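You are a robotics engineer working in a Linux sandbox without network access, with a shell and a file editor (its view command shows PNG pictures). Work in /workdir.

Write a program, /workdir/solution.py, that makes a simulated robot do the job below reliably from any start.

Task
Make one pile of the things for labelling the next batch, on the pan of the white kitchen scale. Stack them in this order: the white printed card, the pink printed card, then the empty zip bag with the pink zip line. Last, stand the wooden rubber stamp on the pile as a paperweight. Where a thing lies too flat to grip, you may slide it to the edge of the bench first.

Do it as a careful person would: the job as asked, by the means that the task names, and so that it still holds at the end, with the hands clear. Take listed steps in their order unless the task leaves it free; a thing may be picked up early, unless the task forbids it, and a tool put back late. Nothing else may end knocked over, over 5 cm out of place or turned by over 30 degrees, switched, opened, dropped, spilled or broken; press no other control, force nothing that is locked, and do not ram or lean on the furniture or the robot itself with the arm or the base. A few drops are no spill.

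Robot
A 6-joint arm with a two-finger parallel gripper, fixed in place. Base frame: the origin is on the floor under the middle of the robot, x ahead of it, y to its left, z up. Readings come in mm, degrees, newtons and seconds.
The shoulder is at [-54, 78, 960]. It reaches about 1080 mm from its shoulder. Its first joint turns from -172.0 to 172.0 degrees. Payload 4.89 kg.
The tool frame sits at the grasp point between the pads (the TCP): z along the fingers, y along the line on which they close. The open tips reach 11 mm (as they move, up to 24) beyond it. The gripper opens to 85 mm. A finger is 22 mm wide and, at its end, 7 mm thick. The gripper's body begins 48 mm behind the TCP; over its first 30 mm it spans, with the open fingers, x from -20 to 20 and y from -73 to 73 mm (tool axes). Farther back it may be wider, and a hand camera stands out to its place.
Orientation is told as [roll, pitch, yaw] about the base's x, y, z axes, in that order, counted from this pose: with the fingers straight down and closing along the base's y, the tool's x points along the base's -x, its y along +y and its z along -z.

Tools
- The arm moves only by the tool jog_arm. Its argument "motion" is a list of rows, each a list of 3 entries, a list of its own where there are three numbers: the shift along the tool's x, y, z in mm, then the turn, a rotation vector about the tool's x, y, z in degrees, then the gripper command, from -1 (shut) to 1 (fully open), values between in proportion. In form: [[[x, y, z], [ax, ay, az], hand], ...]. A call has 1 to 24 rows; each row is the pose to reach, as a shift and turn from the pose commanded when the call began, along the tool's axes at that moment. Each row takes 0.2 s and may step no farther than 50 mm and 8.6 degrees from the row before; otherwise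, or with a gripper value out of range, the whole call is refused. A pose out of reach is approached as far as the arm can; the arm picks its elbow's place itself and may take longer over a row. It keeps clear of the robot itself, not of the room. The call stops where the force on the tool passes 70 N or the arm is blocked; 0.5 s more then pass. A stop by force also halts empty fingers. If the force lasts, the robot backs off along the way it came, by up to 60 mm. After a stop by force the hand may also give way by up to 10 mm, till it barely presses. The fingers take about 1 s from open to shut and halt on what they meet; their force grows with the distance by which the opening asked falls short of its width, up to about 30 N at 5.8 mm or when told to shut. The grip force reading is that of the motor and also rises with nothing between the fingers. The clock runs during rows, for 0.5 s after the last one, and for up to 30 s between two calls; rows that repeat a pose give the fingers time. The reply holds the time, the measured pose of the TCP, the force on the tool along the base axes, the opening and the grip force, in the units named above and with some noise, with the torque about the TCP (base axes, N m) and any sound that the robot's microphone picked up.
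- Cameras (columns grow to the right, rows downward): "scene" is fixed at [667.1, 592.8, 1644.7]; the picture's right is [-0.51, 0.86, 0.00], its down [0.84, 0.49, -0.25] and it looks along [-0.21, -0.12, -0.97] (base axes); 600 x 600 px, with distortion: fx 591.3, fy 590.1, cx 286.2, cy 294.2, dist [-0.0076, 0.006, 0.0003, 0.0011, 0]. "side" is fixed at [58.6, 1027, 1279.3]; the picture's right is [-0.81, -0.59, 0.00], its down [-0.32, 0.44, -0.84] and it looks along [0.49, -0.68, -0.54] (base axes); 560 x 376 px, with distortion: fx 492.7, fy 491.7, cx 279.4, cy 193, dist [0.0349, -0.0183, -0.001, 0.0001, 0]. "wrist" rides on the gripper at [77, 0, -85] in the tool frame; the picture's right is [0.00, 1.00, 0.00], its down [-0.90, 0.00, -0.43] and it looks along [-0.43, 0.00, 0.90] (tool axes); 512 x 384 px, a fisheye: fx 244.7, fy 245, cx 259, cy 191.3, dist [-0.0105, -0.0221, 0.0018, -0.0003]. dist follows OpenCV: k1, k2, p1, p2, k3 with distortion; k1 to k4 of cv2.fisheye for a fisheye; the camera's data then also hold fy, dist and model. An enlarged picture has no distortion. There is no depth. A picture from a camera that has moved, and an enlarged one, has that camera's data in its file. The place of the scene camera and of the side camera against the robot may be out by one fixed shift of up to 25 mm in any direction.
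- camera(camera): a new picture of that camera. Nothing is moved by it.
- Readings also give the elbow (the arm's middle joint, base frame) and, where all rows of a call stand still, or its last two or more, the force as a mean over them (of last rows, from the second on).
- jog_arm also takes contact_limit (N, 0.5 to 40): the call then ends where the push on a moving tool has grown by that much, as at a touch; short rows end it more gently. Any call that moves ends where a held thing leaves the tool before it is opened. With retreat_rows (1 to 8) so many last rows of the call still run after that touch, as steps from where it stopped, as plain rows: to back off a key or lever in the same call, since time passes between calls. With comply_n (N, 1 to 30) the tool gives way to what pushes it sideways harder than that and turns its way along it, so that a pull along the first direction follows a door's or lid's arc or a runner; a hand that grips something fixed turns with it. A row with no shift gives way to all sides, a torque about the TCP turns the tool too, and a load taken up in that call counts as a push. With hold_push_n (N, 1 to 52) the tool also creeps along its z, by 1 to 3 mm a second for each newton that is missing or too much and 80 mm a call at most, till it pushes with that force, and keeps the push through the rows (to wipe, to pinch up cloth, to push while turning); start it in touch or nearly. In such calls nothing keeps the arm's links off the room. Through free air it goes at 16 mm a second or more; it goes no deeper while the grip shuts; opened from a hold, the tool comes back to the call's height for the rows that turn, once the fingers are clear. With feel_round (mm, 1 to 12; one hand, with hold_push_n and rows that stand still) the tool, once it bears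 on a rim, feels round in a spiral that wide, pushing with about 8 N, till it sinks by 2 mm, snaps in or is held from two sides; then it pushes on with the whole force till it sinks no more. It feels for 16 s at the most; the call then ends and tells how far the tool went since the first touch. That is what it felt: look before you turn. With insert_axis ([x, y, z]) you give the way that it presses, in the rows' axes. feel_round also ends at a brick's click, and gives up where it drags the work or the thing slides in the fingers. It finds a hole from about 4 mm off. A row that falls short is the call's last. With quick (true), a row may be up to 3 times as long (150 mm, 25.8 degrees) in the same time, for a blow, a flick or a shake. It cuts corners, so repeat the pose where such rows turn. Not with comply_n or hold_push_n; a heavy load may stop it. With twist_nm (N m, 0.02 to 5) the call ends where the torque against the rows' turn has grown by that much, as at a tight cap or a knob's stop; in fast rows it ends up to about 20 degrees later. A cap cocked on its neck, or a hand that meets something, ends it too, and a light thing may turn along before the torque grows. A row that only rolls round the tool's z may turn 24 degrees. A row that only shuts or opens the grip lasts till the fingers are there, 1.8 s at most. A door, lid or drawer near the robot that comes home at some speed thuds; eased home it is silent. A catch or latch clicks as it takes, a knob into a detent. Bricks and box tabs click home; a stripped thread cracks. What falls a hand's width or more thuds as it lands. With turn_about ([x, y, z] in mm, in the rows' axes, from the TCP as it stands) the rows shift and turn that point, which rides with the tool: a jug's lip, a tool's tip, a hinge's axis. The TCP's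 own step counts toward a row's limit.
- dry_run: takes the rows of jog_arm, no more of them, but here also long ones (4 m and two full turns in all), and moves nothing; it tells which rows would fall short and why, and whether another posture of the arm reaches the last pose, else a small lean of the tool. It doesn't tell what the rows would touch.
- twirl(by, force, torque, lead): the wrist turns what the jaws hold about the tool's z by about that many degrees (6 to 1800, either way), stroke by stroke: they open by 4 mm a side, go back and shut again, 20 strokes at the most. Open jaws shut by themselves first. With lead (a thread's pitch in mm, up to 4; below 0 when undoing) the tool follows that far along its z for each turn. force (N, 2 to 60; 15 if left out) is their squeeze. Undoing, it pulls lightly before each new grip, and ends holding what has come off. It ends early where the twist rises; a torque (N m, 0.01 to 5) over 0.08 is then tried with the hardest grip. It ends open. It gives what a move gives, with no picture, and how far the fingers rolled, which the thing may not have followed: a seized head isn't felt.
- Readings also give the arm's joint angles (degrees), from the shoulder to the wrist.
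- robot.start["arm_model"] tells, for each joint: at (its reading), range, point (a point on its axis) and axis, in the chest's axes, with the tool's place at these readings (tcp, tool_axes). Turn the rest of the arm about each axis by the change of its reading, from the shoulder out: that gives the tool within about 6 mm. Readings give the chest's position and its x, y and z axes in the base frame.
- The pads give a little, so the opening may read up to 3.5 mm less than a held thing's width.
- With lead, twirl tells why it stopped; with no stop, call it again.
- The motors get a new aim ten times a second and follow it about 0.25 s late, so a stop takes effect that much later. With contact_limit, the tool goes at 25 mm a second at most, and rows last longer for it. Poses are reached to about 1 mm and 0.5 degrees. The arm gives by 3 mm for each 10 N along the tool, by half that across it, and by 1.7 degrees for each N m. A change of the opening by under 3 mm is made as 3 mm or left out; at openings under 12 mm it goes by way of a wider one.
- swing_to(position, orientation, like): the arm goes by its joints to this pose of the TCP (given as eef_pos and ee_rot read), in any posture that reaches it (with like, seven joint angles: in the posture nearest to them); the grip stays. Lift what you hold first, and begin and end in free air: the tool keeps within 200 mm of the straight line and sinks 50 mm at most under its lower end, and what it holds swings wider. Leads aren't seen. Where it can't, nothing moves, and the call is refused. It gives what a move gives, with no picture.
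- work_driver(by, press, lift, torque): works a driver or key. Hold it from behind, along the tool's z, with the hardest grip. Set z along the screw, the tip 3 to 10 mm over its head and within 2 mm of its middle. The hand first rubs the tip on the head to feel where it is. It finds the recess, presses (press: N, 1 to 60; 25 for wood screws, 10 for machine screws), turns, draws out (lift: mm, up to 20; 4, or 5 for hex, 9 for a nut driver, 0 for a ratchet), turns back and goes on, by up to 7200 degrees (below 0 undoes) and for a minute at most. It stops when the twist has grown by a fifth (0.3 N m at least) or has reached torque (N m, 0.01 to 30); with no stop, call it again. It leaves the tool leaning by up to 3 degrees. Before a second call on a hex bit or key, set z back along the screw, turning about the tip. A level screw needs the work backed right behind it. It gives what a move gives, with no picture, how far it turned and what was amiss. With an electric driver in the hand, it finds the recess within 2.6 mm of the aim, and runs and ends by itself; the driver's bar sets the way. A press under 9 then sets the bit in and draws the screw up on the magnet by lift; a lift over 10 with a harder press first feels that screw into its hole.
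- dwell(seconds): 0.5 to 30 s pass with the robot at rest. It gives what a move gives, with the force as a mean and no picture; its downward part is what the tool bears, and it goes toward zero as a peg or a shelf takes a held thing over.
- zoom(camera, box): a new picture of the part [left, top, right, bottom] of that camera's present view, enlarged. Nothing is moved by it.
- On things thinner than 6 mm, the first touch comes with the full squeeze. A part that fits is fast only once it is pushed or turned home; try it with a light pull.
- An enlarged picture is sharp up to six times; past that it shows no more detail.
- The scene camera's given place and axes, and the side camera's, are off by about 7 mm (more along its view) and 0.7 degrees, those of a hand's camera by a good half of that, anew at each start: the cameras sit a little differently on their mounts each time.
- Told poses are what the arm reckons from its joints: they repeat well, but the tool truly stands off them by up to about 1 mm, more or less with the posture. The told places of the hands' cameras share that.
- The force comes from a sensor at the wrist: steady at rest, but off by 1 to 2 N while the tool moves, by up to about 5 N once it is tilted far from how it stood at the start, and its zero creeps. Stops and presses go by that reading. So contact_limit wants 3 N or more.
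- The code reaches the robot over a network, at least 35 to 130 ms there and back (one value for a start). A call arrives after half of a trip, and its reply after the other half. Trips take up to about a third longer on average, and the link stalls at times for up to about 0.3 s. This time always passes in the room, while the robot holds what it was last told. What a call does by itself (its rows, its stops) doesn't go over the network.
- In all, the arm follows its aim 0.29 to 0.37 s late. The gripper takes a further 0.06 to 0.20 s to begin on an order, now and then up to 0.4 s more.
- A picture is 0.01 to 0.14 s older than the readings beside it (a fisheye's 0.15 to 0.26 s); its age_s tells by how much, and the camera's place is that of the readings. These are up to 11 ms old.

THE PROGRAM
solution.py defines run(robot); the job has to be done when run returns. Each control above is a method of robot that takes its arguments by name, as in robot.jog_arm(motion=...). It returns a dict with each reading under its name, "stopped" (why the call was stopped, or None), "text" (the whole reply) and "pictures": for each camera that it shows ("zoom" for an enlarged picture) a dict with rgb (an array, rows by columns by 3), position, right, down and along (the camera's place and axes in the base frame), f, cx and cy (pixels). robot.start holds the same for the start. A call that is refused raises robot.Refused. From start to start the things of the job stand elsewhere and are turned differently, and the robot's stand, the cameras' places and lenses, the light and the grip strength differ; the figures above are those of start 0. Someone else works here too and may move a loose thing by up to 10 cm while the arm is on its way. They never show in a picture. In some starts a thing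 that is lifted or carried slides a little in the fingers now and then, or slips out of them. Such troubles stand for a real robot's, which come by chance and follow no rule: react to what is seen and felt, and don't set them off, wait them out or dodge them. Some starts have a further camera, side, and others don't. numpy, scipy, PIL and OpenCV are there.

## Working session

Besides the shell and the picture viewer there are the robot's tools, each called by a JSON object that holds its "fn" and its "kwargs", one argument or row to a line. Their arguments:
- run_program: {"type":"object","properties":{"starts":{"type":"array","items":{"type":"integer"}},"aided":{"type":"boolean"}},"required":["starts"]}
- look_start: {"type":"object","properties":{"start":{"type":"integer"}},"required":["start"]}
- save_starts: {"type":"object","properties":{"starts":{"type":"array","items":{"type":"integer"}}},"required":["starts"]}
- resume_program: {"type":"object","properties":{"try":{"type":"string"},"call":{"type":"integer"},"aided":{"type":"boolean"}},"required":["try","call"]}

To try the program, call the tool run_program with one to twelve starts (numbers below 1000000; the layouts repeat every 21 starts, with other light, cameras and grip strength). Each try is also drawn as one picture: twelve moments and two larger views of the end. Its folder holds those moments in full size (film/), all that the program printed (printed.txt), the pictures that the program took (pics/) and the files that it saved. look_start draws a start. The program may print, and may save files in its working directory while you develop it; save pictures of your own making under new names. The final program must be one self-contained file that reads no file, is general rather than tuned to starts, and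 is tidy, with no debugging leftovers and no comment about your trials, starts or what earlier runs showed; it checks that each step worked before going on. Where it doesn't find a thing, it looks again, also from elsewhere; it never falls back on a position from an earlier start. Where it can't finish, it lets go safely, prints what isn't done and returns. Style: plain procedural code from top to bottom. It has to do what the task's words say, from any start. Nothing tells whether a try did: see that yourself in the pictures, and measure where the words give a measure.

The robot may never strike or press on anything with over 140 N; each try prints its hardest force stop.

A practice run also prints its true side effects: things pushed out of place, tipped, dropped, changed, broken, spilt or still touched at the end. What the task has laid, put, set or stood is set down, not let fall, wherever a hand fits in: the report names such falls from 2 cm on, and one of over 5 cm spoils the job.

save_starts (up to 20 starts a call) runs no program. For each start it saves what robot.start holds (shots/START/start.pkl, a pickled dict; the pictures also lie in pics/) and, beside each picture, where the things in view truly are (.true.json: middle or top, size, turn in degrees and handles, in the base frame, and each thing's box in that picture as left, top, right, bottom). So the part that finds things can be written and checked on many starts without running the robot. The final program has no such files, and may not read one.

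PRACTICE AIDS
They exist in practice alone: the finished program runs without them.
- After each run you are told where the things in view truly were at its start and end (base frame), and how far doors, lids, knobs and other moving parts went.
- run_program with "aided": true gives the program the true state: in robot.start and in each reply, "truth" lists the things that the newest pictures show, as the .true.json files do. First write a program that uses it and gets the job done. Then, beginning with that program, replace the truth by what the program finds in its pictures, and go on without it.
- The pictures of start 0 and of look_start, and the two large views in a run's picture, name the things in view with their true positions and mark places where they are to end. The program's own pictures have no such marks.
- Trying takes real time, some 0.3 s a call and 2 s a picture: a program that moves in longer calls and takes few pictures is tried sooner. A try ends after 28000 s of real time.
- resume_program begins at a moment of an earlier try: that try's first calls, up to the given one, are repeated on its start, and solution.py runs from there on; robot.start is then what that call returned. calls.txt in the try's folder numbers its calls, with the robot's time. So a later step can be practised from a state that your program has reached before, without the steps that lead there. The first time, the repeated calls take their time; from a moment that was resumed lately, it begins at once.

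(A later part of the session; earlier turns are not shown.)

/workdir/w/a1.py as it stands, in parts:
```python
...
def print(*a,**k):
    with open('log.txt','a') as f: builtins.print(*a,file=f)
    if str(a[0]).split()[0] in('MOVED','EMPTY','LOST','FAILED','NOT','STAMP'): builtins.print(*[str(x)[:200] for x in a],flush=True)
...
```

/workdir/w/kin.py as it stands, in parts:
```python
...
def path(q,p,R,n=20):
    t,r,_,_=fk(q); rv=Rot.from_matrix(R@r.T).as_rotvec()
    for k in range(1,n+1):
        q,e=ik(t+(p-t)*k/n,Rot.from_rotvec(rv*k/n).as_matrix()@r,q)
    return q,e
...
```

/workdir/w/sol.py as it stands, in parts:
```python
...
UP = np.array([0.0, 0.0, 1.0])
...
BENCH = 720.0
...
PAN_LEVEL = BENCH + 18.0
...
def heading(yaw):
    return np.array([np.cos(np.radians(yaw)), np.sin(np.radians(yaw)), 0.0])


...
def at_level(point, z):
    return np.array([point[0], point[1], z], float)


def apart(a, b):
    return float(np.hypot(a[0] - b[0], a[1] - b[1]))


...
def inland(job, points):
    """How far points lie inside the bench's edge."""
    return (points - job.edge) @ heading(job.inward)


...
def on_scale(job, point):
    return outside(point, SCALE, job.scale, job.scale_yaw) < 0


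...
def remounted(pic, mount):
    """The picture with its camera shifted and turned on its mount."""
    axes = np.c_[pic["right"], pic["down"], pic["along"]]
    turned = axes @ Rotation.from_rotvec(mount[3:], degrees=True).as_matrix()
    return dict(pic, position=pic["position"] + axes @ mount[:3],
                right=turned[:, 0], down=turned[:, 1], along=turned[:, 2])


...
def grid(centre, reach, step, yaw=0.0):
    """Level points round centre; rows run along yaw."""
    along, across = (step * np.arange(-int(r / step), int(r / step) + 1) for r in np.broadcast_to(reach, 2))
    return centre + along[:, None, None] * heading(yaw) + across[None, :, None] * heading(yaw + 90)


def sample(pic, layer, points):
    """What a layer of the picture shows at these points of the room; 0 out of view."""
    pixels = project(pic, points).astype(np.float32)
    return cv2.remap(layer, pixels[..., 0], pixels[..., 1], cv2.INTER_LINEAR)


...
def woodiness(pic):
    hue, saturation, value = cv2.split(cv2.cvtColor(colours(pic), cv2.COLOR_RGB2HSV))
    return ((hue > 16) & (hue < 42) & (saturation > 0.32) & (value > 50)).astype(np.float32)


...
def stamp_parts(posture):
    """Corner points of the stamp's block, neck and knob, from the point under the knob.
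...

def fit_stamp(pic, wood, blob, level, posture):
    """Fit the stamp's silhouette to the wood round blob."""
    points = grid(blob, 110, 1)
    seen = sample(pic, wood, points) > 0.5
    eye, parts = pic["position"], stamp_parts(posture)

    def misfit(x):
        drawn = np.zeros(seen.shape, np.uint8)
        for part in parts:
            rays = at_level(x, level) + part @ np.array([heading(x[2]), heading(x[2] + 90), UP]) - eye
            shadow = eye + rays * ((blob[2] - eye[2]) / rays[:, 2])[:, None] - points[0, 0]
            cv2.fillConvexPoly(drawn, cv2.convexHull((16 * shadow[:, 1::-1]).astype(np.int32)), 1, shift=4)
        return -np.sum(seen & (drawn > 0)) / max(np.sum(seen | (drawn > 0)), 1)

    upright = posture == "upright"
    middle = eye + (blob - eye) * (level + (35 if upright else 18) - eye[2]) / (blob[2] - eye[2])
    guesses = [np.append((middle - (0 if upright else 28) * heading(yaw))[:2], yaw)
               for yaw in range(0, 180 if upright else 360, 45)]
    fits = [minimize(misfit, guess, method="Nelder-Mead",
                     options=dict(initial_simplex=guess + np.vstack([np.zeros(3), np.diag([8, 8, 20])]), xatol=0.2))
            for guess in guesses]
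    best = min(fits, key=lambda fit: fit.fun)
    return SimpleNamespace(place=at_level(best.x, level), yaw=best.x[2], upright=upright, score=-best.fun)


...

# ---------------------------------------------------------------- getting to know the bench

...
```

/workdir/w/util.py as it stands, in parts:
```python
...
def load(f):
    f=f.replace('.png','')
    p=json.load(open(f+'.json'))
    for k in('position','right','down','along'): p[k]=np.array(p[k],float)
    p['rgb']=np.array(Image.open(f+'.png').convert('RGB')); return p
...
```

```bash
cd /workdir; for s in 24 26; do echo == $s; sed -n '/END/,$p' runs/017_start$s/log.txt | grep -v 'outlines\|track_scale\|    scale' | cut -c1-190; done; ls runs/017_start26/pics/*wrist.png
```

```text
== 24
END True
   #17 t22.4 p [432.9, 142.2, 864.2] r [0.1, -35.1, -47.5] F [-1.0, 1.1, -0.8] o 70.5 0.1 7   
   #18 t24.5 p [470.9, 100.4, 782.0] r [0.0, -35.0, -47.4] F [-1.5, 1.7, -0.4] o 70.5 0.1 7   
   #19 t26.6 p [470.6, 100.5, 782.2] r [0.0, -35.0, -47.4] F [-1.9, 1.4, -0.1] o 30.5 35.1 3   
   #20 t30.8 p [496.5, 100.4, 757.4] r [0.1, 55.1, -73.8] F [-0.1, -1.4, 0.3] o 30.5 34.6 18   
        * true rubber stamp [471.0, 101.0, 759.0] -> [491.0, 122.0, 757.0] 14.0 90  
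   #21 t32.9 p [496.3, 100.4, 757.2] r [0.1, 55.0, -73.8] F [-0.2, -1.4, 0.8] o 85.3 0.0 3   
        * true rubber stamp [491.0, 122.0, 757.0] -> [494.0, 108.0, 742.0] -72.0 108  
   #22 t34.2 p [496.3, 100.3, 861.9] r [0.1, 54.8, -73.8] F [-0.2, -1.2, 0.8] o 85.3 0.1 3   
   #23 t37.7 p [495.6, 101.3, 862.5] r [0.3, -19.6, -0.3] F [-0.7, 0.5, -0.3] o 85.3 0.1 14   
   #24 t38.8 p [451.4, 99.9, 902.7] r [0.0, -20.2, -0.1] F [-0.8, 1.1, -0.8] o 85.3 0.1 2   
   #25 camera {'camera': 'wrist'}
  fit_stamp = ([492.1, 119.0, 720.0], 21.8, True, 0.45) (0.0s)
  fit_stamp = ([497.9, 82.5, 720.0], 90.34, False, 0.75) (0.1s)
  fit_stamp = ([498.1, 86.4, 720.0], 104.98, False, 0.77) (0.1s)
  spot_stamp = ([498.1, 86.4, 720.0], 104.98, False, 0.77) (0.2s)
>> raise_stamp
   #26 t44.1 p [508.6, 50.5, 839.7] r [-0.1, 19.8, -75.0] F [0.3, -0.4, 0.1] o 70.5 0.0 13 {'contact_limit': 12}  
   #27 camera {'camera': 'wrist'}
  fit_stamp = ([492.3, 113.9, 720.0], 18.57, True, 0.64) (0.0s)
  fit_stamp = ([501.5, 85.7, 720.0], 107.94, False, 0.73) (0.1s)
  fit_stamp = ([501.4, 86.2, 720.0], 108.16, False, 0.9) (0.1s)
  spot_stamp = ([501.4, 86.2, 720.0], 108.16, False, 0.9) (0.2s)
   #28 t50.5 p [501.9, 85.6, 739.3] r [0.1, 20.3, -74.9] F [-0.5, -0.4, 1.4] o 70.5 0.2 20 {'contact_limit': 4} stopped in row 20: the force on the tool changed by as much as was asked; the 
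   #29 t51.4 p [502.1, 82.4, 747.5] r [0.0, 20.3, -74.9] F [-0.1, -0.8, -0.3] o 70.5 0.0 1   
   #30 t53.4 p [502.1, 82.5, 747.5] r [0.0, 20.3, -74.9] F [-0.1, -0.8, 0.0] o 31.3 34.5 3   
   #31 t58.9 p [446.3, 444.9, 797.2] r [0.2, -34.7, -0.3] F [-1.5, 0.9, -1.1] o 31.3 34.9 24   
        * true rubber stamp [494.0, 109.0, 742.0] -> [435.0, 445.0, 771.0] 178.0 54  
   #32 t60.4 p [445.6, 444.1, 807.5] r [-0.3, -61.9, 0.8] F [-2.7, 1.3, -0.8] o 31.3 33.9 4   
        * true rubber stamp [435.0, 445.0, 771.0] -> [447.0, 444.0, 779.0] 179.0 27  
   #33 t62.0 p [445.8, 444.2, 797.7] r [-0.2, -61.9, 0.6] F [-2.3, 1.7, 0.5] o 31.3 35.5 11 {'contact_limit': 3} stopped in row 5: the force on the tool changed by as much as was asked; the 
        * true rubber stamp [447.0, 444.0, 779.0] -> [447.0, 444.0, 769.0] 179.0 27  
   #34 t63.8 p [445.8, 444.2, 797.7] r [-0.2, -61.9, 0.6] F [-2.3, 1.3, 0.0] o 70.7 0.0 3   
        * true rubber stamp [447.0, 444.0, 769.0] -> [430.0, 440.0, 759.0] -176.0 0  
   #35 t65.7 p [445.5, 443.7, 867.8] r [-0.2, -61.9, 0.6] F [-2.2, 1.5, -0.6] o 70.7 0.1 6   
  raise_stamp = None (0.3s)
   #36 t67.6 p [401.9, 445.1, 904.3] r [-0.1, -20.0, 0.0] F [-0.5, 0.4, -0.9] o 85.3 0.1 6   
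   #37 camera {'camera': 'wrist'}
  fit_stamp = ([430.3, 439.0, 720.0], 90.13, True, 0.8) (0.0s)
  fit_stamp = ([410.1, 437.3, 720.0], 371.73, False, 0.57) (0.1s)
  fit_stamp = ([469.0, 438.3, 720.0], 180.58, False, 0.72) (0.1s)
  spot_stamp = ([430.3, 439.0, 720.0], 90.13, True, 0.8) (0.2s)
>> take_stamp ..
   #38 t69.2 p [411.5, 438.5, 832.8] r [-0.2, -20.0, 0.0] F [-1.0, 0.6, -0.1] o 70.5 0.0 3   
   #39 camera {'camera': 'wrist'}
  fit_stamp = ([432.1, 439.9, 720.0], 92.87, True, 0.92) (0.0s)
  fit_stamp = ([431.2, 439.5, 720.0], 9.09, False, 0.59) (0.1s)
  fit_stamp = ([408.2, 438.8, 720.0], 1.98, False, 0.84) (0.1s)
  spot_stamp = ([432.1, 439.9, 720.0], 92.87, True, 0.92) (0.2s)
   #40 t70.4 p [416.8, 440.1, 824.9] r [-0.2, -20.0, 0.0] F [-0.8, 0.2, -0.6] o 70.5 0.2 1   
   #41 t73.1 p [432.4, 440.2, 782.0] r [-0.2, -20.0, 0.0] F [-1.1, 0.5, 0.0] o 70.5 0.0 10 {'contact_limit': 5}  
   #42 t75.2 p [432.4, 440.2, 782.1] r [-0.2, -20.0, 0.0] F [-0.9, 0.5, 0.2] o 30.8 34.9 3   
  take_stamp = True (0.3s)
>> stand_stamp ..
   #43 t79.8 p [774.3, 443.5, 827.4] r [0.3, -20.0, -0.2] F [-0.7, 0.4, -0.6] o 30.8 34.4 20   
        * true rubber stamp [430.0, 441.0, 759.0] -> [772.0, 445.0, 804.0] -176.0 0  
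   #44 camera {'camera': 'wrist'}
   #45 t80.9 p [775.0, 444.5, 825.9] r [0.2, -20.0, -0.1] F [-0.8, 0.4, -0.6] o 30.5 35.5 1   
   #46 t83.4 p [775.3, 444.5, 800.2] r [0.3, -20.1, -0.2] F [-0.6, 0.6, 0.2] o 30.8 34.6 12 {'contact_limit': 3} stopped in row 10: the force on the tool changed by as much as was asked; the
        * true rubber stamp [773.0, 446.0, 803.0] -> [773.0, 446.0, 777.0] -176.0 0  
   #47 t85.2 p [775.3, 444.6, 800.2] r [0.2, -20.1, -0.1] F [-0.8, 0.6, -0.3] o 69.9 0.1 3   
   #48 t86.7 p [754.8, 444.4, 856.3] r [0.3, -20.1, -0.1] F [-1.0, 0.5, -0.1] o 69.9 0.1 4   
  stand_stamp = True (0.1s)
   #49 t87.8 p [731.3, 444.3, 922.7] r [-0.2, -19.9, 0.0] F [-0.7, 1.1, -0.4] o 84.8 0.1 2   
   #50 camera {'camera': 'wrist'}
  fit_stamp = ([789.5, 445.1, 720.0], 93.43, True, 0.9) (0.0s)
  fit_stamp = ([772.8, 444.6, 740.0], 90.1, True, 0.91) (0.0s)
  fit_stamp = ([771.8, 443.6, 720.0], 372.58, False, 0.61) (0.1s)
  fit_stamp = ([753.1, 442.9, 740.0], 15.91, False, 0.62) (0.1s)
  fit_stamp = ([761.2, 443.6, 720.0], 1.26, False, 0.83) (0.1s)
  fit_stamp = ([814.3, 444.9, 740.0], 181.05, False, 0.82) (0.1s)
  spot_stamp = ([772.8, 444.6, 740.0], 90.1, True, 0.91) (0.5s)
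== 26
END False
   #18 t25.0 p [461.2, 173.8, 864.7] r [0.3, -35.3, 53.5] F [-0.3, 1.0, -0.7] o 70.3 0.1 8   
   #19 t27.2 p [494.6, 219.2, 780.7] r [0.3, -35.2, 53.6] F [-0.4, 0.4, -0.5] o 70.3 0.1 7   
   #20 t29.5 p [494.5, 219.0, 780.8] r [0.3, -35.2, 53.5] F [0.0, 0.2, 0.0] o 30.4 38.9 3   
   #21 t35.1 p [495.2, 218.9, 756.6] r [-0.1, 44.8, -44.6] F [-0.6, 0.9, -0.6] o 30.4 38.9 24   
        * true rubber stamp [495.0, 220.0, 759.0] -> [481.0, 234.0, 751.0] -135.0 78  
   #22 t37.3 p [495.0, 219.1, 756.4] r [-0.1, 44.8, -44.6] F [-0.5, 0.9, 0.0] o 85.2 0.1 3   
        * true rubber stamp [481.0, 234.0, 751.0] -> [485.0, 228.0, 736.0] -135.0 89  
   #23 t38.6 p [495.5, 219.4, 860.5] r [0.0, 44.6, -44.6] F [-0.9, 1.2, -0.4] o 85.2 0.1 3   
   #24 t41.6 p [495.1, 218.9, 861.0] r [0.3, -19.7, 0.3] F [-0.1, -0.8, -0.3] o 85.2 0.1 11   
   #25 t42.8 p [449.5, 219.0, 904.0] r [0.0, -20.0, 0.0] F [0.0, -0.2, -0.4] o 85.2 0.1 2   
   #26 camera {'camera': 'wrist'}
  fit_stamp = ([470.8, 218.0, 720.0], 43.08, True, 0.42) (0.0s)
  fit_stamp = ([500.9, 211.5, 720.0], 134.56, False, 0.68) (0.1s)
  fit_stamp = ([500.1, 212.3, 720.0], 150.13, False, 0.54) (0.1s)
  spot_stamp = ([500.9, 211.5, 720.0], 134.56, False, 0.68) (0.3s)
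>> raise_stamp
   #27 t48.3 p [528.2, 184.0, 839.4] r [-0.2, 20.0, -45.4] F [-0.9, 0.5, 0.2] o 70.3 0.0 9 {'contact_limit': 12}  
   #28 camera {'camera': 'wrist'}
  fit_stamp = ([486.2, 226.0, 720.0], 44.51, True, 0.57) (0.0s)
  fit_stamp = ([500.2, 211.4, 720.0], 134.32, False, 0.7) (0.1s)
  fit_stamp = ([501.6, 210.8, 720.0], 135.0, False, 0.66) (0.1s)
  spot_stamp = ([500.2, 211.4, 720.0], 134.32, False, 0.7) (0.2s)
   #29 t54.7 p [501.4, 211.5, 739.0] r [-0.1, 19.9, -45.4] F [-0.2, 0.2, 1.3] o 70.3 0.5 20 {'contact_limit': 4} stopped in row 20: the force on the tool changed by as much as was asked; the
        * true rubber stamp [485.0, 228.0, 736.0] -> [448.0, 163.0, 736.0] -136.0 89  
   #30 t55.7 p [503.1, 209.1, 747.4] r [-0.1, 19.9, -45.4] F [-0.4, 0.5, 0.0] o 70.3 0.1 1   
   #31 t58.0 p [503.0, 209.0, 747.5] r [-0.2, 19.9, -45.4] F [-0.4, 0.7, -0.3] o 0.0 23.1 3   
   #32 t60.4 p [503.0, 209.0, 747.5] r [-0.2, 19.9, -45.4] F [-0.4, 0.6, -0.1] o 70.0 0.2 3   
>> let_go
   #33 t61.8 p [503.0, 208.8, 859.9] r [-0.1, 19.8, -45.4] F [-0.3, 0.4, -0.4] o 70.0 0.1 3   
  let_go = None (0.0s)
   #34 t63.5 p [503.1, 208.6, 860.1] r [0.3, 5.1, -11.8] F [0.1, 0.3, 0.1] o 70.0 0.1 5   
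  raise_stamp = None (0.3s)
   #35 t65.1 p [455.1, 211.1, 858.4] r [-0.1, -20.1, 0.4] F [-0.1, -0.2, 0.2] o 85.2 0.0 4   
   #36 camera {'camera': 'wrist'}
  fit_stamp = ([430.9, 166.9, 720.0], 70.18, True, 0.44) (0.1s)
  fit_stamp = ([462.6, 146.2, 720.0], 134.74, False, 0.55) (0.1s)
  fit_stamp = ([464.2, 146.4, 720.0], 151.04, False, 0.45) (0.1s)
  spot_stamp = None (0.3s)
>> search_stamp
   #37 t68.0 p [532.0, 244.7, 1024.3] r [0.0, 0.0, -0.2] F [-0.3, -0.2, 0.3] o 85.2 0.1 9   
   #38 camera {'camera': 'wrist'}
  fit_stamp = ([455.6, 160.6, 720.0], 39.52, True, 0.48) (0.0s)
  fit_stamp = ([464.1, 145.7, 720.0], 134.59, False, 0.55) (0.1s)
  fit_stamp = ([462.7, 145.8, 720.0], 119.1, False, 0.52) (0.1s)
  spot_stamp = None (0.3s)
   #39 t70.6 p [532.7, 41.5, 1024.7] r [0.0, -0.1, -0.1] F [0.3, 0.2, 0.2] o 85.2 0.1 7   
   #40 camera {'camera': 'wrist'}
  fit_stamp = ([448.8, 160.6, 720.0], 227.93, True, 0.48) (0.0s)
  fit_stamp = ([464.1, 145.0, 720.0], 134.58, False, 0.57) (0.1s)
  fit_stamp = ([468.3, 142.1, 720.0], 139.11, False, 0.52) (0.1s)
  spot_stamp = None (0.2s)
   #41 t74.4 p [530.2, 492.2, 1025.8] r [0.0, 0.0, 0.3] F [-0.4, -0.5, 0.1] o 85.2 0.1 13   
   #42 camera {'camera': 'wrist'}
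  fit_stamp = ([456.7, 186.7, 720.0], 164.56, True, 0.36) (0.0s)
  fit_stamp = ([462.6, 146.8, 720.0], 134.43, False, 0.47) (0.1s)
  fit_stamp = ([461.7, 145.5, 720.0], 106.45, False, 0.43) (0.1s)
  fit_stamp = ([707.5, 996.9, 720.0], 22.24, True, 0.39) (0.0s)
  fit_stamp = ([771.2, 1070.6, 720.0], 214.77, False, 0.38) (0.1s)
  fit_stamp = ([709.9, 1057.2, 720.0], 285.73, False, 0.4) (0.1s)
  fit_stamp = ([863.1, 960.4, 720.0], 103.1, True, 0.32) (0.0s)
  fit_stamp = ([830.5, 947.1, 720.0], 9.26, False, 0.4) (0.1s)
  fit_stamp = ([885.1, 957.4, 720.0], 195.68, False, 0.38) (0.1s)
  spot_stamp = None (0.7s)
   #43 t77.4 p [533.0, 694.0, 1025.0] r [0.2, 0.0, -0.2] F [-0.1, -0.3, 0.2] o 85.2 0.1 7   
   #44 camera {'camera': 'wrist'}
  fit_stamp = ([802.8, 744.9, 720.0], 95.47, True, 0.4) (0.0s)
  fit_stamp = ([846.1, 749.1, 720.0], 181.73, False, 0.29) (0.1s)
  fit_stamp = ([773.8, 746.2, 720.0], 6.41, False, 0.43) (0.1s)
  spot_stamp = None (0.3s)
>> let_go
  let_go = None (0.0s)
runs/017_start26/pics/000_wrist.png
runs/017_start26/pics/004_wrist.png
runs/017_start26/pics/007_wrist.png
runs/017_start26/pics/009_wrist.png
runs/017_start26/pics/017_wrist.png
runs/017_start26/pics/019_wrist.png
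runs/017_start26/pics/031_wrist.png
runs/017_start26/pics/034_wrist.png
runs/017_start26/pics/044_wrist.png
runs/017_start26/pics/047_wrist.png
runs/017_start26/pics/049_wrist.png
runs/017_start26/pics/052_wrist.png
runs/017_start26/pics/054_wrist.png
```

View /workdir/runs/017_start26/film.png

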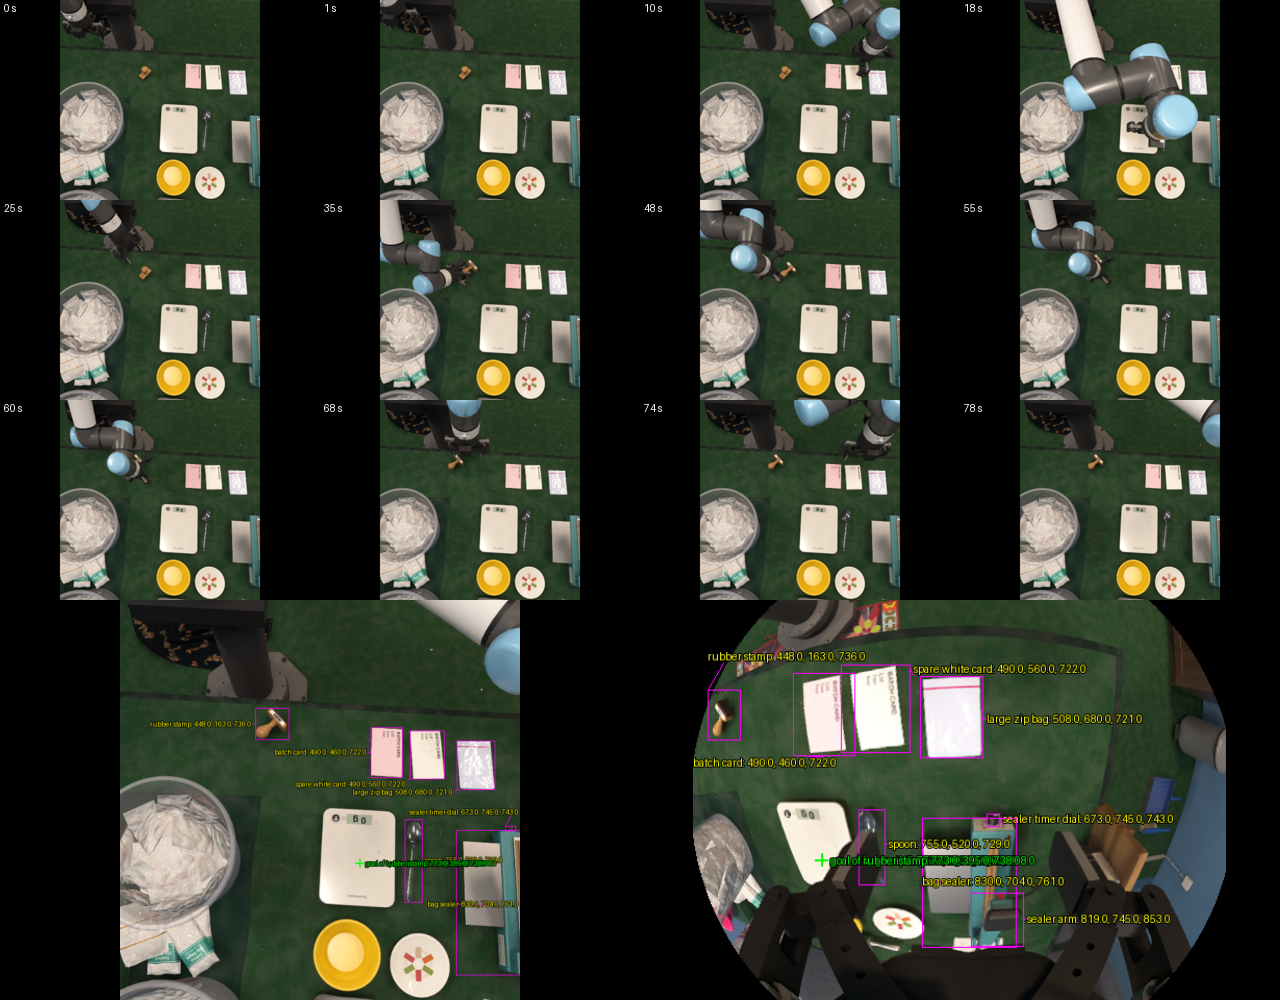

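```bash
cd /workdir; cat w/util.py | head -30; cat > /tmp/v.py <<'E'
import sys; sys.path.insert(0,'/workdir/w')
import numpy as np, cv2, glob, json
from util import load
import sol
items=[('017_start26/pics/031_wrist',(485,228)),('017_start26/pics/034_wrist',(485,228)),('017_start26/pics/044_wrist',(448,163)),('017_start26/pics/047_wrist',(448,163))]
fs=sorted(glob.glob('/workdir/runs/017_start24/pics/*wrist.png'))[-6:]
items+=[(f[14:-4],p) for f,p in zip(fs,[(494,108),(494,108),(430,440),(430,440),(773,445),(773,445)])]
rows=[]
for n,p in items:
    pic=load('/workdir/runs/'+n+'.png')
    g=sol.grid(np.array([*p,755.]),70,0.55)
    im=sol.sample(pic,pic['rgb'],g); w=sol.sample(pic,sol.woodiness(pic),g)
    rows.append(np.vstack([im,np.dstack([w*255]*3).astype(np.uint8)]))
cv2.imwrite('/tmp/m.png',np.vstack([np.hstack(rows[:5]),np.hstack(rows[5:])])[...,::-1])
E
python3 /tmp/v.py
```

```text
import sys, json, numpy as np, cv2, pickle
sys.path.insert(0,'/workdir/w')
from lib import project
from PIL import Image
def load(f):
    f=f.replace('.png','')
    p=json.load(open(f+'.json'))
    for k in('position','right','down','along'): p[k]=np.array(p[k],float)
    p['rgb']=np.array(Image.open(f+'.png').convert('RGB')); return p
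def rect(p,x0,x1,y0,y1,z,s=1.):
    X,Y=np.meshgrid(np.arange(x0,x1,s),np.arange(y0,y1,s),indexing='ij')
    u=project(p,np.stack([X,Y,X*0+z],-1)).astype(np.float32)
    return cv2.remap(p['rgb'],u[...,0],u[...,1],cv2.INTER_LINEAR)
```

View /tmp/m.png

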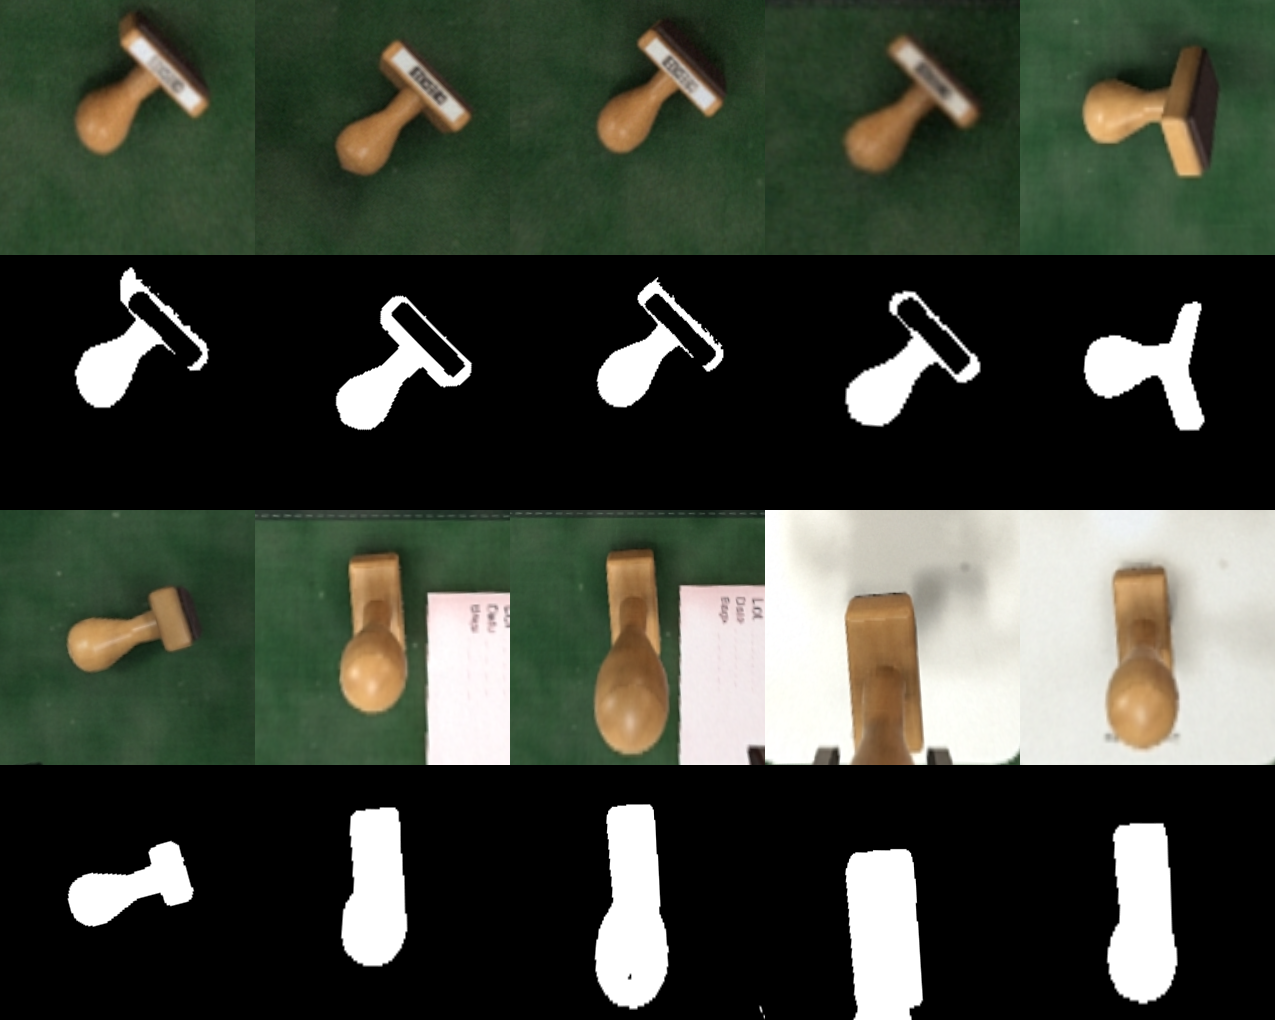

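```bash
cd /workdir; python3 - <<'E'
s=open('w/sol.py').read()
s=s.replace('''    seen = sample(pic, wood, points) > 0.5
    eye, parts''','''    label = cv2.getStructuringElement(cv2.MORPH_ELLIPSE, (15, 15))
    seen = cv2.morphologyEx(sample(pic, wood, points), cv2.MORPH_CLOSE, label) > 0.5
    eye, parts''')
open('w/sol.py','w').write(s)
E
cat > w/t6.py <<'E'
import sys; sys.path.insert(0,'/workdir/w')
import numpy as np, cv2, glob, json, re, ast
from util import load
import sol
from types import SimpleNamespace as NS
def cams(d):
    """yield (pic, following log lines) for each wrist camera call"""
    L=open(d+'/log.txt').read().split('\n'); fs=[f for f in sorted(glob.glob(d+'/pics/*wrist.png')) if '000_' not in f]
    idx=[i for i,l in enumerate(L) if "camera {'camera': 'wrist'}" in l]
    mount=[ast.literal_eval(l.split('mount')[1].strip()) for l in L if l.startswith('    mount')][-1]
    for f,i in zip(fs,idx):
        j=i+1
        while j<len(L) and not L[j].startswith('   #'): j+=1
        yield f,np.array(mount),L[i+1:j]
if __name__=='__main__':
  for d in sys.argv[1:]:
    out=[]
    for f,m,ls in cams(d):
        sp=[l for l in ls if l.startswith('  spot_stamp') and 'None' not in l]
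        if not sp: continue
        p=np.array([float(x) for x in re.findall(r'-?[\d.]+',sp[0])[:3]])
        if any('fit_stamp' in l for l in ls) and any('learn_scale' in l for l in ls): continue
        pic=sol.remounted(load(f),m); wood=sol.woodiness(pic)
        pts=sol.grid(sol.at_level(p,755),90,2); blob=pts[sol.sample(pic,wood,pts)>.5].mean(0)
        r=[sol.fit_stamp(pic,wood,blob,p[2],k) for k in('upright','side','end')]
        out.append('%d/%d/%d(%.0f)'%(*[100*x.score for x in r],sol.apart(r[0].place,p)))
    print(d[5:],*out)
E
python3 w/t6.py runs/014_* runs/015_* runs/016_* runs/017_*
```

```text
014_start17 63/47/51(0) 61/40/51(0) 79/58/65(1)
014_start18 76/59/57(0) 72/50/54(0) 74/59/56(0) 74/51/54(0) 76/66/60(1)
015_start19 93/61/83(0) 94/59/85(0) 78/55/72(0)
015_start20 96/61/83(0) 94/60/85(0) 88/61/81(1)
015_start21 94/66/76(0) 93/60/78(0) 81/59/68(0)
015_start22 95/65/78(0) 95/58/82(0) 78/58/69(0)
015_start23 92/77/69(0) 92/70/69(0) 80/70/61(0)
015_start24 93/69/73(1) 94/59/73(0) 89/68/73(0)
015_start25 93/75/72(0) 93/63/71(0) 87/75/71(1)
015_start26 94/67/75(0) 92/61/75(1) 77/58/64(1)
015_start27 82/59/65(0) 70/45/58(0) 74/56/62(0)
015_start28 94/68/72(0) 82/50/64(0) 73/57/59(1)
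015_start29 96/61/83(0) 95/59/85(0) 94/63/74(0) 94/59/85(0) 76/54/70(0)
015_start30 94/65/79(0) 93/59/82(0) 80/58/69(0)
016_start24 93/68/73(0) 93/60/73(0) 91/65/76(1) 93/58/83(0) 88/65/78(0)
016_start26 94/67/74(0) 93/60/75(1) 96/65/86(0) 95/60/83(0) 80/58/72(0)
016_start29 96/61/83(0) 95/60/85(0) 95/69/70(0) 94/67/75(0) 93/58/77(0) 79/60/67(0)
017_start24 93/69/73(0) 46/74/77(32) 65/72/89(29) 60/44/54(0) 80/53/73(0) 90/62/81(1)
017_start26 94/67/75(0) 45/90/63(27) 54/90/72(34)
017_start29 96/62/83(0) 92/70/69(0) 93/58/74(0) 77/62/65(0)
```

```bash
cd /workdir; grep 'fit_stamp' runs/014_start17/log.txt | tail -8; cat > /tmp/v.py <<'E'
import sys; sys.path.insert(0,'/workdir/w')
import numpy as np, cv2, glob, json,re
from util import load
import sol
from t6 import cams
rows=[]
for d,ks in (('014_start17',(0,1,2)),('014_start18',(0,1,4)),('015_start27',(1,2)),('015_start28',(1,2))):
  c=[(f,m,ls) for f,m,ls in cams('/workdir/runs/'+d) if any(l.startswith('  spot_stamp') and 'None' not in l for l in ls) and not any('learn_scale' in l for l in ls)]
  for k in ks:
    f,m,ls=c[k]; sp=[l for l in ls if l.startswith('  spot_stamp')][0]
    p=[float(x) for x in re.findall(r'-?[\d.]+',sp)[:2]]
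    pic=sol.remounted(load(f),m)
    g=sol.grid(np.array([*p,755.]),70,0.55)
    im=sol.sample(pic,pic['rgb'],g); w=sol.sample(pic,sol.woodiness(pic),g)
    rows.append(np.vstack([im,np.dstack([w*255]*3).astype(np.uint8)]))
cv2.imwrite('/tmp/m.png',np.vstack([np.hstack(rows[:5]),np.hstack(rows[5:])])[...,::-1])
E
python3 /tmp/v.py
```

```text
  fit_stamp = [[877.2, 748.5, 720.0], 0.31] (0.0s)
  fit_stamp = [[919.5, 364.8, 720.0], 0.19] (0.0s)
  fit_stamp = [[1140.1, 344.5, 720.0], 0.14] (0.1s)
  fit_stamp = [[441.2, 278.8, 720.0], 0.82] (0.0s)
  fit_stamp = [[441.7, 278.7, 720.0], 0.8] (0.1s)
  fit_stamp = [[786.9, 395.2, 720.0], 0.75] (0.0s)
  fit_stamp = [[772.9, 394.8, 740.0], 0.79] (0.1s)
  fit_stamp = [[929.0, 386.6, 720.0], 0.14] (0.0s)
```

View /tmp/m.png

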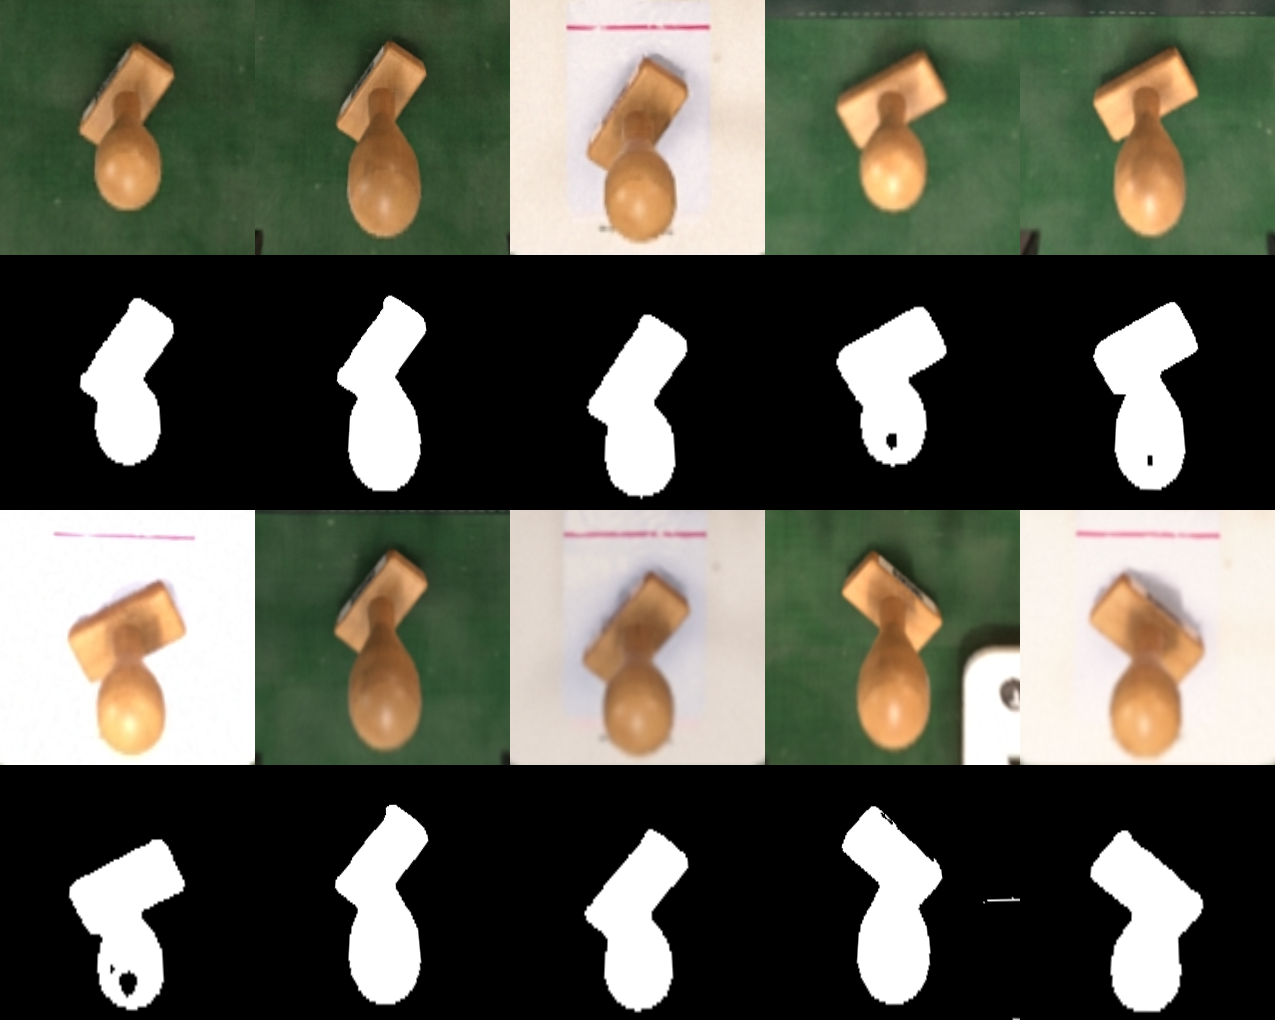

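```bash
cd /workdir; python3 - <<'E'
s=open('w/sol.py').read()
a=s.index('def fit_stamp('); b=s.index('# ---------------------------------------------------------------- getting to know')
s=s[:a]+'''def fit_stamp(eye, blob, level, posture):
    """Fit the stamp's silhouette, as seen from eye, to a blob of level points on a 1 mm grid."""
    middle, corner = blob.mean(0), blob.min(0) - 40
    cells = np.rint(blob - corner).astype(int)
    parts = stamp_parts(posture)

    def misfit(x):
        drawn = np.zeros(cells.max(0)[:2] + 40, np.uint8)
        for part in parts:
            rays = at_level(x, level) + part @ np.array([heading(x[2]), heading(x[2] + 90), UP]) - eye
            shadow = eye + rays * ((middle[2] - eye[2]) / rays[:, 2])[:, None] - corner
            cv2.fillConvexPoly(drawn, cv2.convexHull((16 * shadow[:, 1::-1]).astype(np.int32)), 1, shift=4)
        shared = np.count_nonzero(drawn[cells[:, 0], cells[:, 1]])
        return -shared / (len(cells) + np.count_nonzero(drawn) - shared)

    upright = posture == "upright"
    body = eye + (middle - eye) * (level + (35 if upright else 18) - eye[2]) / (middle[2] - eye[2])
    guesses = [np.append((body - (0 if upright else 28) * heading(yaw))[:2], yaw)
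               for yaw in range(0, 180 if upright else 360, 45)]
    fits = [minimize(misfit, guess, method="Nelder-Mead",
                     options=dict(initial_simplex=guess + np.vstack([np.zeros(3), np.diag([8, 8, 20])]), xatol=0.2))
            for guess in guesses]
    best = min(fits, key=lambda fit: fit.fun)
    return SimpleNamespace(place=at_level(best.x, level), yaw=best.x[2], upright=upright, score=-best.fun)


def spot_stamp(job, pic, centre, reach):
    """The stamp, standing or fallen, within reach of centre, or None."""
    points = grid(at_level(centre, BENCH + 35), reach, 1)
    wood = (sample(pic, woodiness(pic), points) > 0.5) & (inland(job, points) > -20)
    wood = cv2.morphologyEx(wood.astype(np.uint8), cv2.MORPH_OPEN, np.ones((2, 2)))
    wood = cv2.morphologyEx(wood, cv2.MORPH_CLOSE, cv2.getStructuringElement(cv2.MORPH_ELLIPSE, (15, 15)))
    _, labels, stats, _ = cv2.connectedComponentsWithStats(wood)
    fits = []
    for label in np.flatnonzero((stats[:, 4] > 800) & (stats[:, 4] < 10000)):
        blob = points[labels == label]
        for posture in ("upright", "side", "end"):
            fit = fit_stamp(pic["position"], blob, BENCH, posture)
            fits.append(fit_stamp(pic["position"], blob, PAN_LEVEL + 2, posture) if on_scale(job, fit.place) else fit)
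    return max((fit for fit in fits if fit.score > 0.7), key=lambda fit: fit.score + 0.03 * fit.upright, default=None)


'''+s[b:]
s=s.replace('''    wood = cv2.morphologyEx(wood.astype(np.uint8), cv2.MORPH_OPEN, np.ones((2, 2)))
    wood = cv2.morphologyEx(wood, cv2.MORPH_CLOSE, cv2.getStructuringElement(cv2.MORPH_ELLIPSE, (15, 15)))
    _, labels, stats, _ = cv2.connectedComponentsWithStats(wood)
''','''    brush = cv2.getStructuringElement(cv2.MORPH_ELLIPSE, (15, 15))
    _, labels, stats, _ = cv2.connectedComponentsWithStats(cv2.morphologyEx(np.uint8(wood), cv2.MORPH_CLOSE, brush))
''')
open('w/sol.py','w').write(s)
t=open('w/t6.py').read()
t=t[:t.index("if __name__")]+'''
if __name__=='__main__':
  F=sol.fit_stamp; got=[]
  def rec(*a):
      r=F(*a); got.append((a[3],r)); return r
  sol.fit_stamp=rec
  for d in sys.argv[1:]:
    out=[]; T=open(d+'/log.txt').read()
    num=lambda l:[float(x) for x in re.findall(r'-?\\d+\\.\\d+',l)]
    e=num([l for l in T.split('\\n') if 'find_edge' in l][0]); sc=num([l for l in T.split('\\n') if l.startswith('    scale')][-1])
    job=NS(edge=np.array(e[:3]),inward=e[3],scale=np.array(sc[:3]),scale_yaw=sc[3])
    C=list(cams(d))
    for k,(f,m,ls) in enumerate(C):
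        sp=[l for l in ls if l.startswith('  spot_stamp')]
        if not sp: continue
        far=any('learn_scale' in l for l in ls)
        pic=sol.remounted(load(C[0][0] if far else f),m); got.clear()
        far=far or pic['position'][2]>1050
        r=sol.spot_stamp(job,pic,pic['position']+[0 if far else 140,0,0],650 if far else 200)
        if r is None: out.append('None(%d)'%max([100*g.score for _,g in got],default=0)); continue
        near=[(k,g) for k,g in got if sol.apart(g.place,r.place)<80]; other=[g.score for k,g in got if sol.apart(g.place,r.place)>=80]
        b=[max([100*g.score for k,g in near if k==kk],default=0) for kk in('upright','side','end')]
        out.append('%s%d/%d/%d|%d(%s)'%('F' if far else '',*b,100*max(other,default=0),'%.0f'%sol.apart(r.place,num(sp[0])) if 'None' not in sp[0] else 'new'))
    print(d[5:],*out)
'''
open('w/t6.py','w').write(t)
E
time python3 w/t6.py runs/014_* runs/015_* runs/016_* runs/017_*
```

```text
Traceback (most recent call last):
  File "/workdir/w/t6.py", line 25, in <module>
    job=NS(edge=np.array(e[:3]),inward=e[3],scale=np.array(sc[:3]),scale_yaw=sc[3])
                                       ~^^^
IndexError: list index out of range

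real	0m0.575s
user	0m0.567s
sys	0m0.043s
```

```bash
cd /workdir; grep -h find_edge runs/01[4567]_*/log.txt | head -4; sed -i 's/inward=e\[3\]/inward=(e+[0])[3]/; s/scale_yaw=sc\[3\]/scale_yaw=(sc+[0])[3]/' w/t6.py; time python3 w/t6.py runs/014_* runs/015_* runs/016_* runs/017_*
```

```text
  find_edge = None (0.2s)
  find_edge = [[365.3, 570.4, 720.0], np.float64(0.0)] (0.2s)
  find_edge = [[316.5, 620.0, 720.0], np.float64(0.0)] (0.2s)
  find_edge = [[315.2, 614.0, 720.0], np.float64(0.0)] (0.2s)Traceback (most recent call last):
  File "/workdir/w/t6.py", line 25, in <module>
    job=NS(edge=np.array(e[:3]),inward=(e+[0])[3],scale=np.array(sc[:3]),scale_yaw=(sc+[0])[3])
                                       ~~~~~~~^^^
IndexError: list index out of range

real	0m0.470s
user	0m0.626s
sys	0m0.048s
```

```bash
cd /workdir; grep -c 'find_edge = None' runs/01[4567]_*/log.txt | grep -v ':0'; grep -v 'outlines\|zoom\|pinkness\|has_zip' runs/014_start17/log.txt | head -32 | cut -c1-150; sed -i "s/if 'find_edge' in l\]\[0\]/if 'find_edge' in l][-1]/" w/t6.py; time python3 w/t6.py runs/014_* runs/015_* runs/016_* runs/017_*
```

```text
runs/014_start17/log.txt:1
   #1 t1.1 p [562.3, -4.6, 1024.9] r [0.0, -0.1, 0.0] F [0.3, 0.3, -0.1] o 85.1 0.1 2   
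   #2 camera {'camera': 'scene'}
   #3 t6.0 p [589.2, 584.4, 1025.0] r [0.0, 0.0, 0.0] F [0.1, -0.4, 0.3] o 85.1 0.1 15   
   #4 camera {'camera': 'wrist'}
   #5 t9.4 p [487.6, 537.0, 890.5] r [-0.1, 0.2, -89.8] F [0.7, 0.1, 0.6] o 85.1 0.1 12   
   #6 camera {'camera': 'wrist'}
   #7 t12.6 p [535.4, 569.9, 869.7] r [-0.2, -0.1, 0.0] F [-0.1, -0.3, 0.3] o 85.1 0.0 12   
   #8 camera {'camera': 'wrist'}
  calibrate = True (0.3s)
    mount [-4.72, 1.02, 12.68, -0.16, -0.03, 0.26]
  learn_sheets = True (0.2s)
  find_edge = None (0.2s)
   #14 t15.5 p [565.6, 569.5, 1025.0] r [0.0, 0.1, -0.1] F [0.2, 0.1, 0.2] o 85.1 0.0 5   
   #15 camera {'camera': 'wrist'}
   #16 t19.7 p [490.2, 538.7, 890.3] r [-0.2, 0.0, -90.1] F [0.6, 0.1, 0.1] o 85.1 0.0 12   
   #17 camera {'camera': 'wrist'}
   #18 t23.1 p [537.3, 570.7, 870.0] r [-0.2, -0.1, 0.0] F [0.1, 0.0, 0.5] o 85.1 0.0 13   
   #19 camera {'camera': 'wrist'}
  calibrate = True (0.3s)
    mount [-4.14, 3.27, 11.94, 0.25, -0.04, 0.11]
  learn_sheets = True (0.2s)
  find_edge = [[365.3, 570.4, 720.0], np.float64(0.0)] (0.2s)
   #25 t27.5 p [789.2, 394.3, 1024.9] r [0.5, 0.2, -0.1] F [0.3, -0.3, 0.2] o 85.1 0.1 12   
   #26 camera {'camera': 'wrist'}
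  learn_scale = None (0.3s)
    scale [754.8, 393.9, 738.0] -0.29
  fit_stamp = [[400.7, 1041.7, 720.0], 0.45] (0.0s)
  fit_stamp = [[439.9, 279.6, 720.0], 0.8] (0.0s)
  fit_stamp = [[875.0, 964.1, 720.0], 0.5] (0.0s)
  fit_stamp = [[877.2, 748.5, 720.0], 0.31] (0.0s)
  fit_stamp = [[919.5, 364.8, 720.0], 0.19] (0.0s)
  fit_stamp = [[1140.1, 344.5, 720.0], 0.14] (0.1s)
014_start17 F93/81/68|63(1) 93/67/76|0(1) 93/58/77|0(1) 91/66/75|32(1)
014_start18 F94/68/68|75(1) 96/74/71|0(0) 94/66/70|0(0) 95/74/71|0(0) 95/66/70|0(0) 89/76/70|29(0)
015_start19 F77/64/61|68(0) 94/60/83|0(0) 94/59/86|0(0) 89/61/84|0(0)
015_start20 F91/74/66|68(0) 96/61/83|0(0) 94/60/86|0(0) 89/61/84|0(1)
015_start21 F93/73/69|67(0) 94/67/76|0(0) 93/58/78|0(0) 91/65/77|0(0)
015_start22 F93/77/68|68(1) 95/65/78|0(0) 95/58/82|0(0) 90/65/80|0(0)
015_start23 F94/66/75|70(0) 94/80/70|0(0) 93/71/69|0(0) 92/81/70|37(0)
015_start24 F70/40/63|69(1) 94/69/73|0(0) 95/59/73|0(0) 89/68/73|0(0)
015_start25 F77/66/71|71(1) 93/75/72|0(0) 93/63/71|0(0) 89/75/71|0(0)
015_start26 F93/70/70|76(1) 94/67/74|0(0) 92/61/75|0(1) 88/66/73|29(1)
015_start27 F94/74/67|67(1) 94/67/74|0(1) 92/58/76|0(0) 88/65/74|35(1)
015_start28 F94/77/67|69(0) 96/69/73|0(0) 95/58/74|0(0) 91/69/72|38(1)
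015_start29 F86/76/68|71(0) 95/62/83|0(0) 95/59/85|0(0) 94/63/75|0(0) 94/59/85|0(0) 89/61/84|0(0)
015_start30 F91/80/66|66(0) 94/65/78|0(0) 93/58/82|0(0) 91/65/79|0(0)
016_start24 F68/51/70|69(987) 92/68/74|0(0) 93/60/73|0(0) 91/65/75|0(1) 94/58/83|0(0) 89/65/80|0(0)
016_start26 F94/70/70|76(0) 94/67/75|0(0) 92/61/75|0(0) 96/64/87|0(0) 94/61/83|0(0) 90/64/81|0(0)
016_start29 F86/76/68|71(0) 96/61/83|0(0) 95/60/85|0(0) 95/69/70|0(0) 94/66/75|34(0) 93/58/77|0(0) 89/65/73|0(0)
017_start24 F70/40/63|70(0) 94/69/73|14(0) 45/75/77|0(1) 65/72/90|0(0) 94/64/84|0(0) 94/60/85|0(0) 90/62/82|0(1)
017_start26 F94/70/70|76(0) 94/67/75|0(0) 48/83/66|0(0) 53/91/72|0(2) 60/85/58|0(new) F52/87/70|54(new) F62/73/67|41(new) None(63) None(50)
017_start29 F87/79/67|71(1) 95/62/83|0(0) 94/71/70|30(0) 93/58/74|0(0) 90/68/72|0(0)
real	1m3.200s
user	0m58.945s
sys	0m2.751s
```

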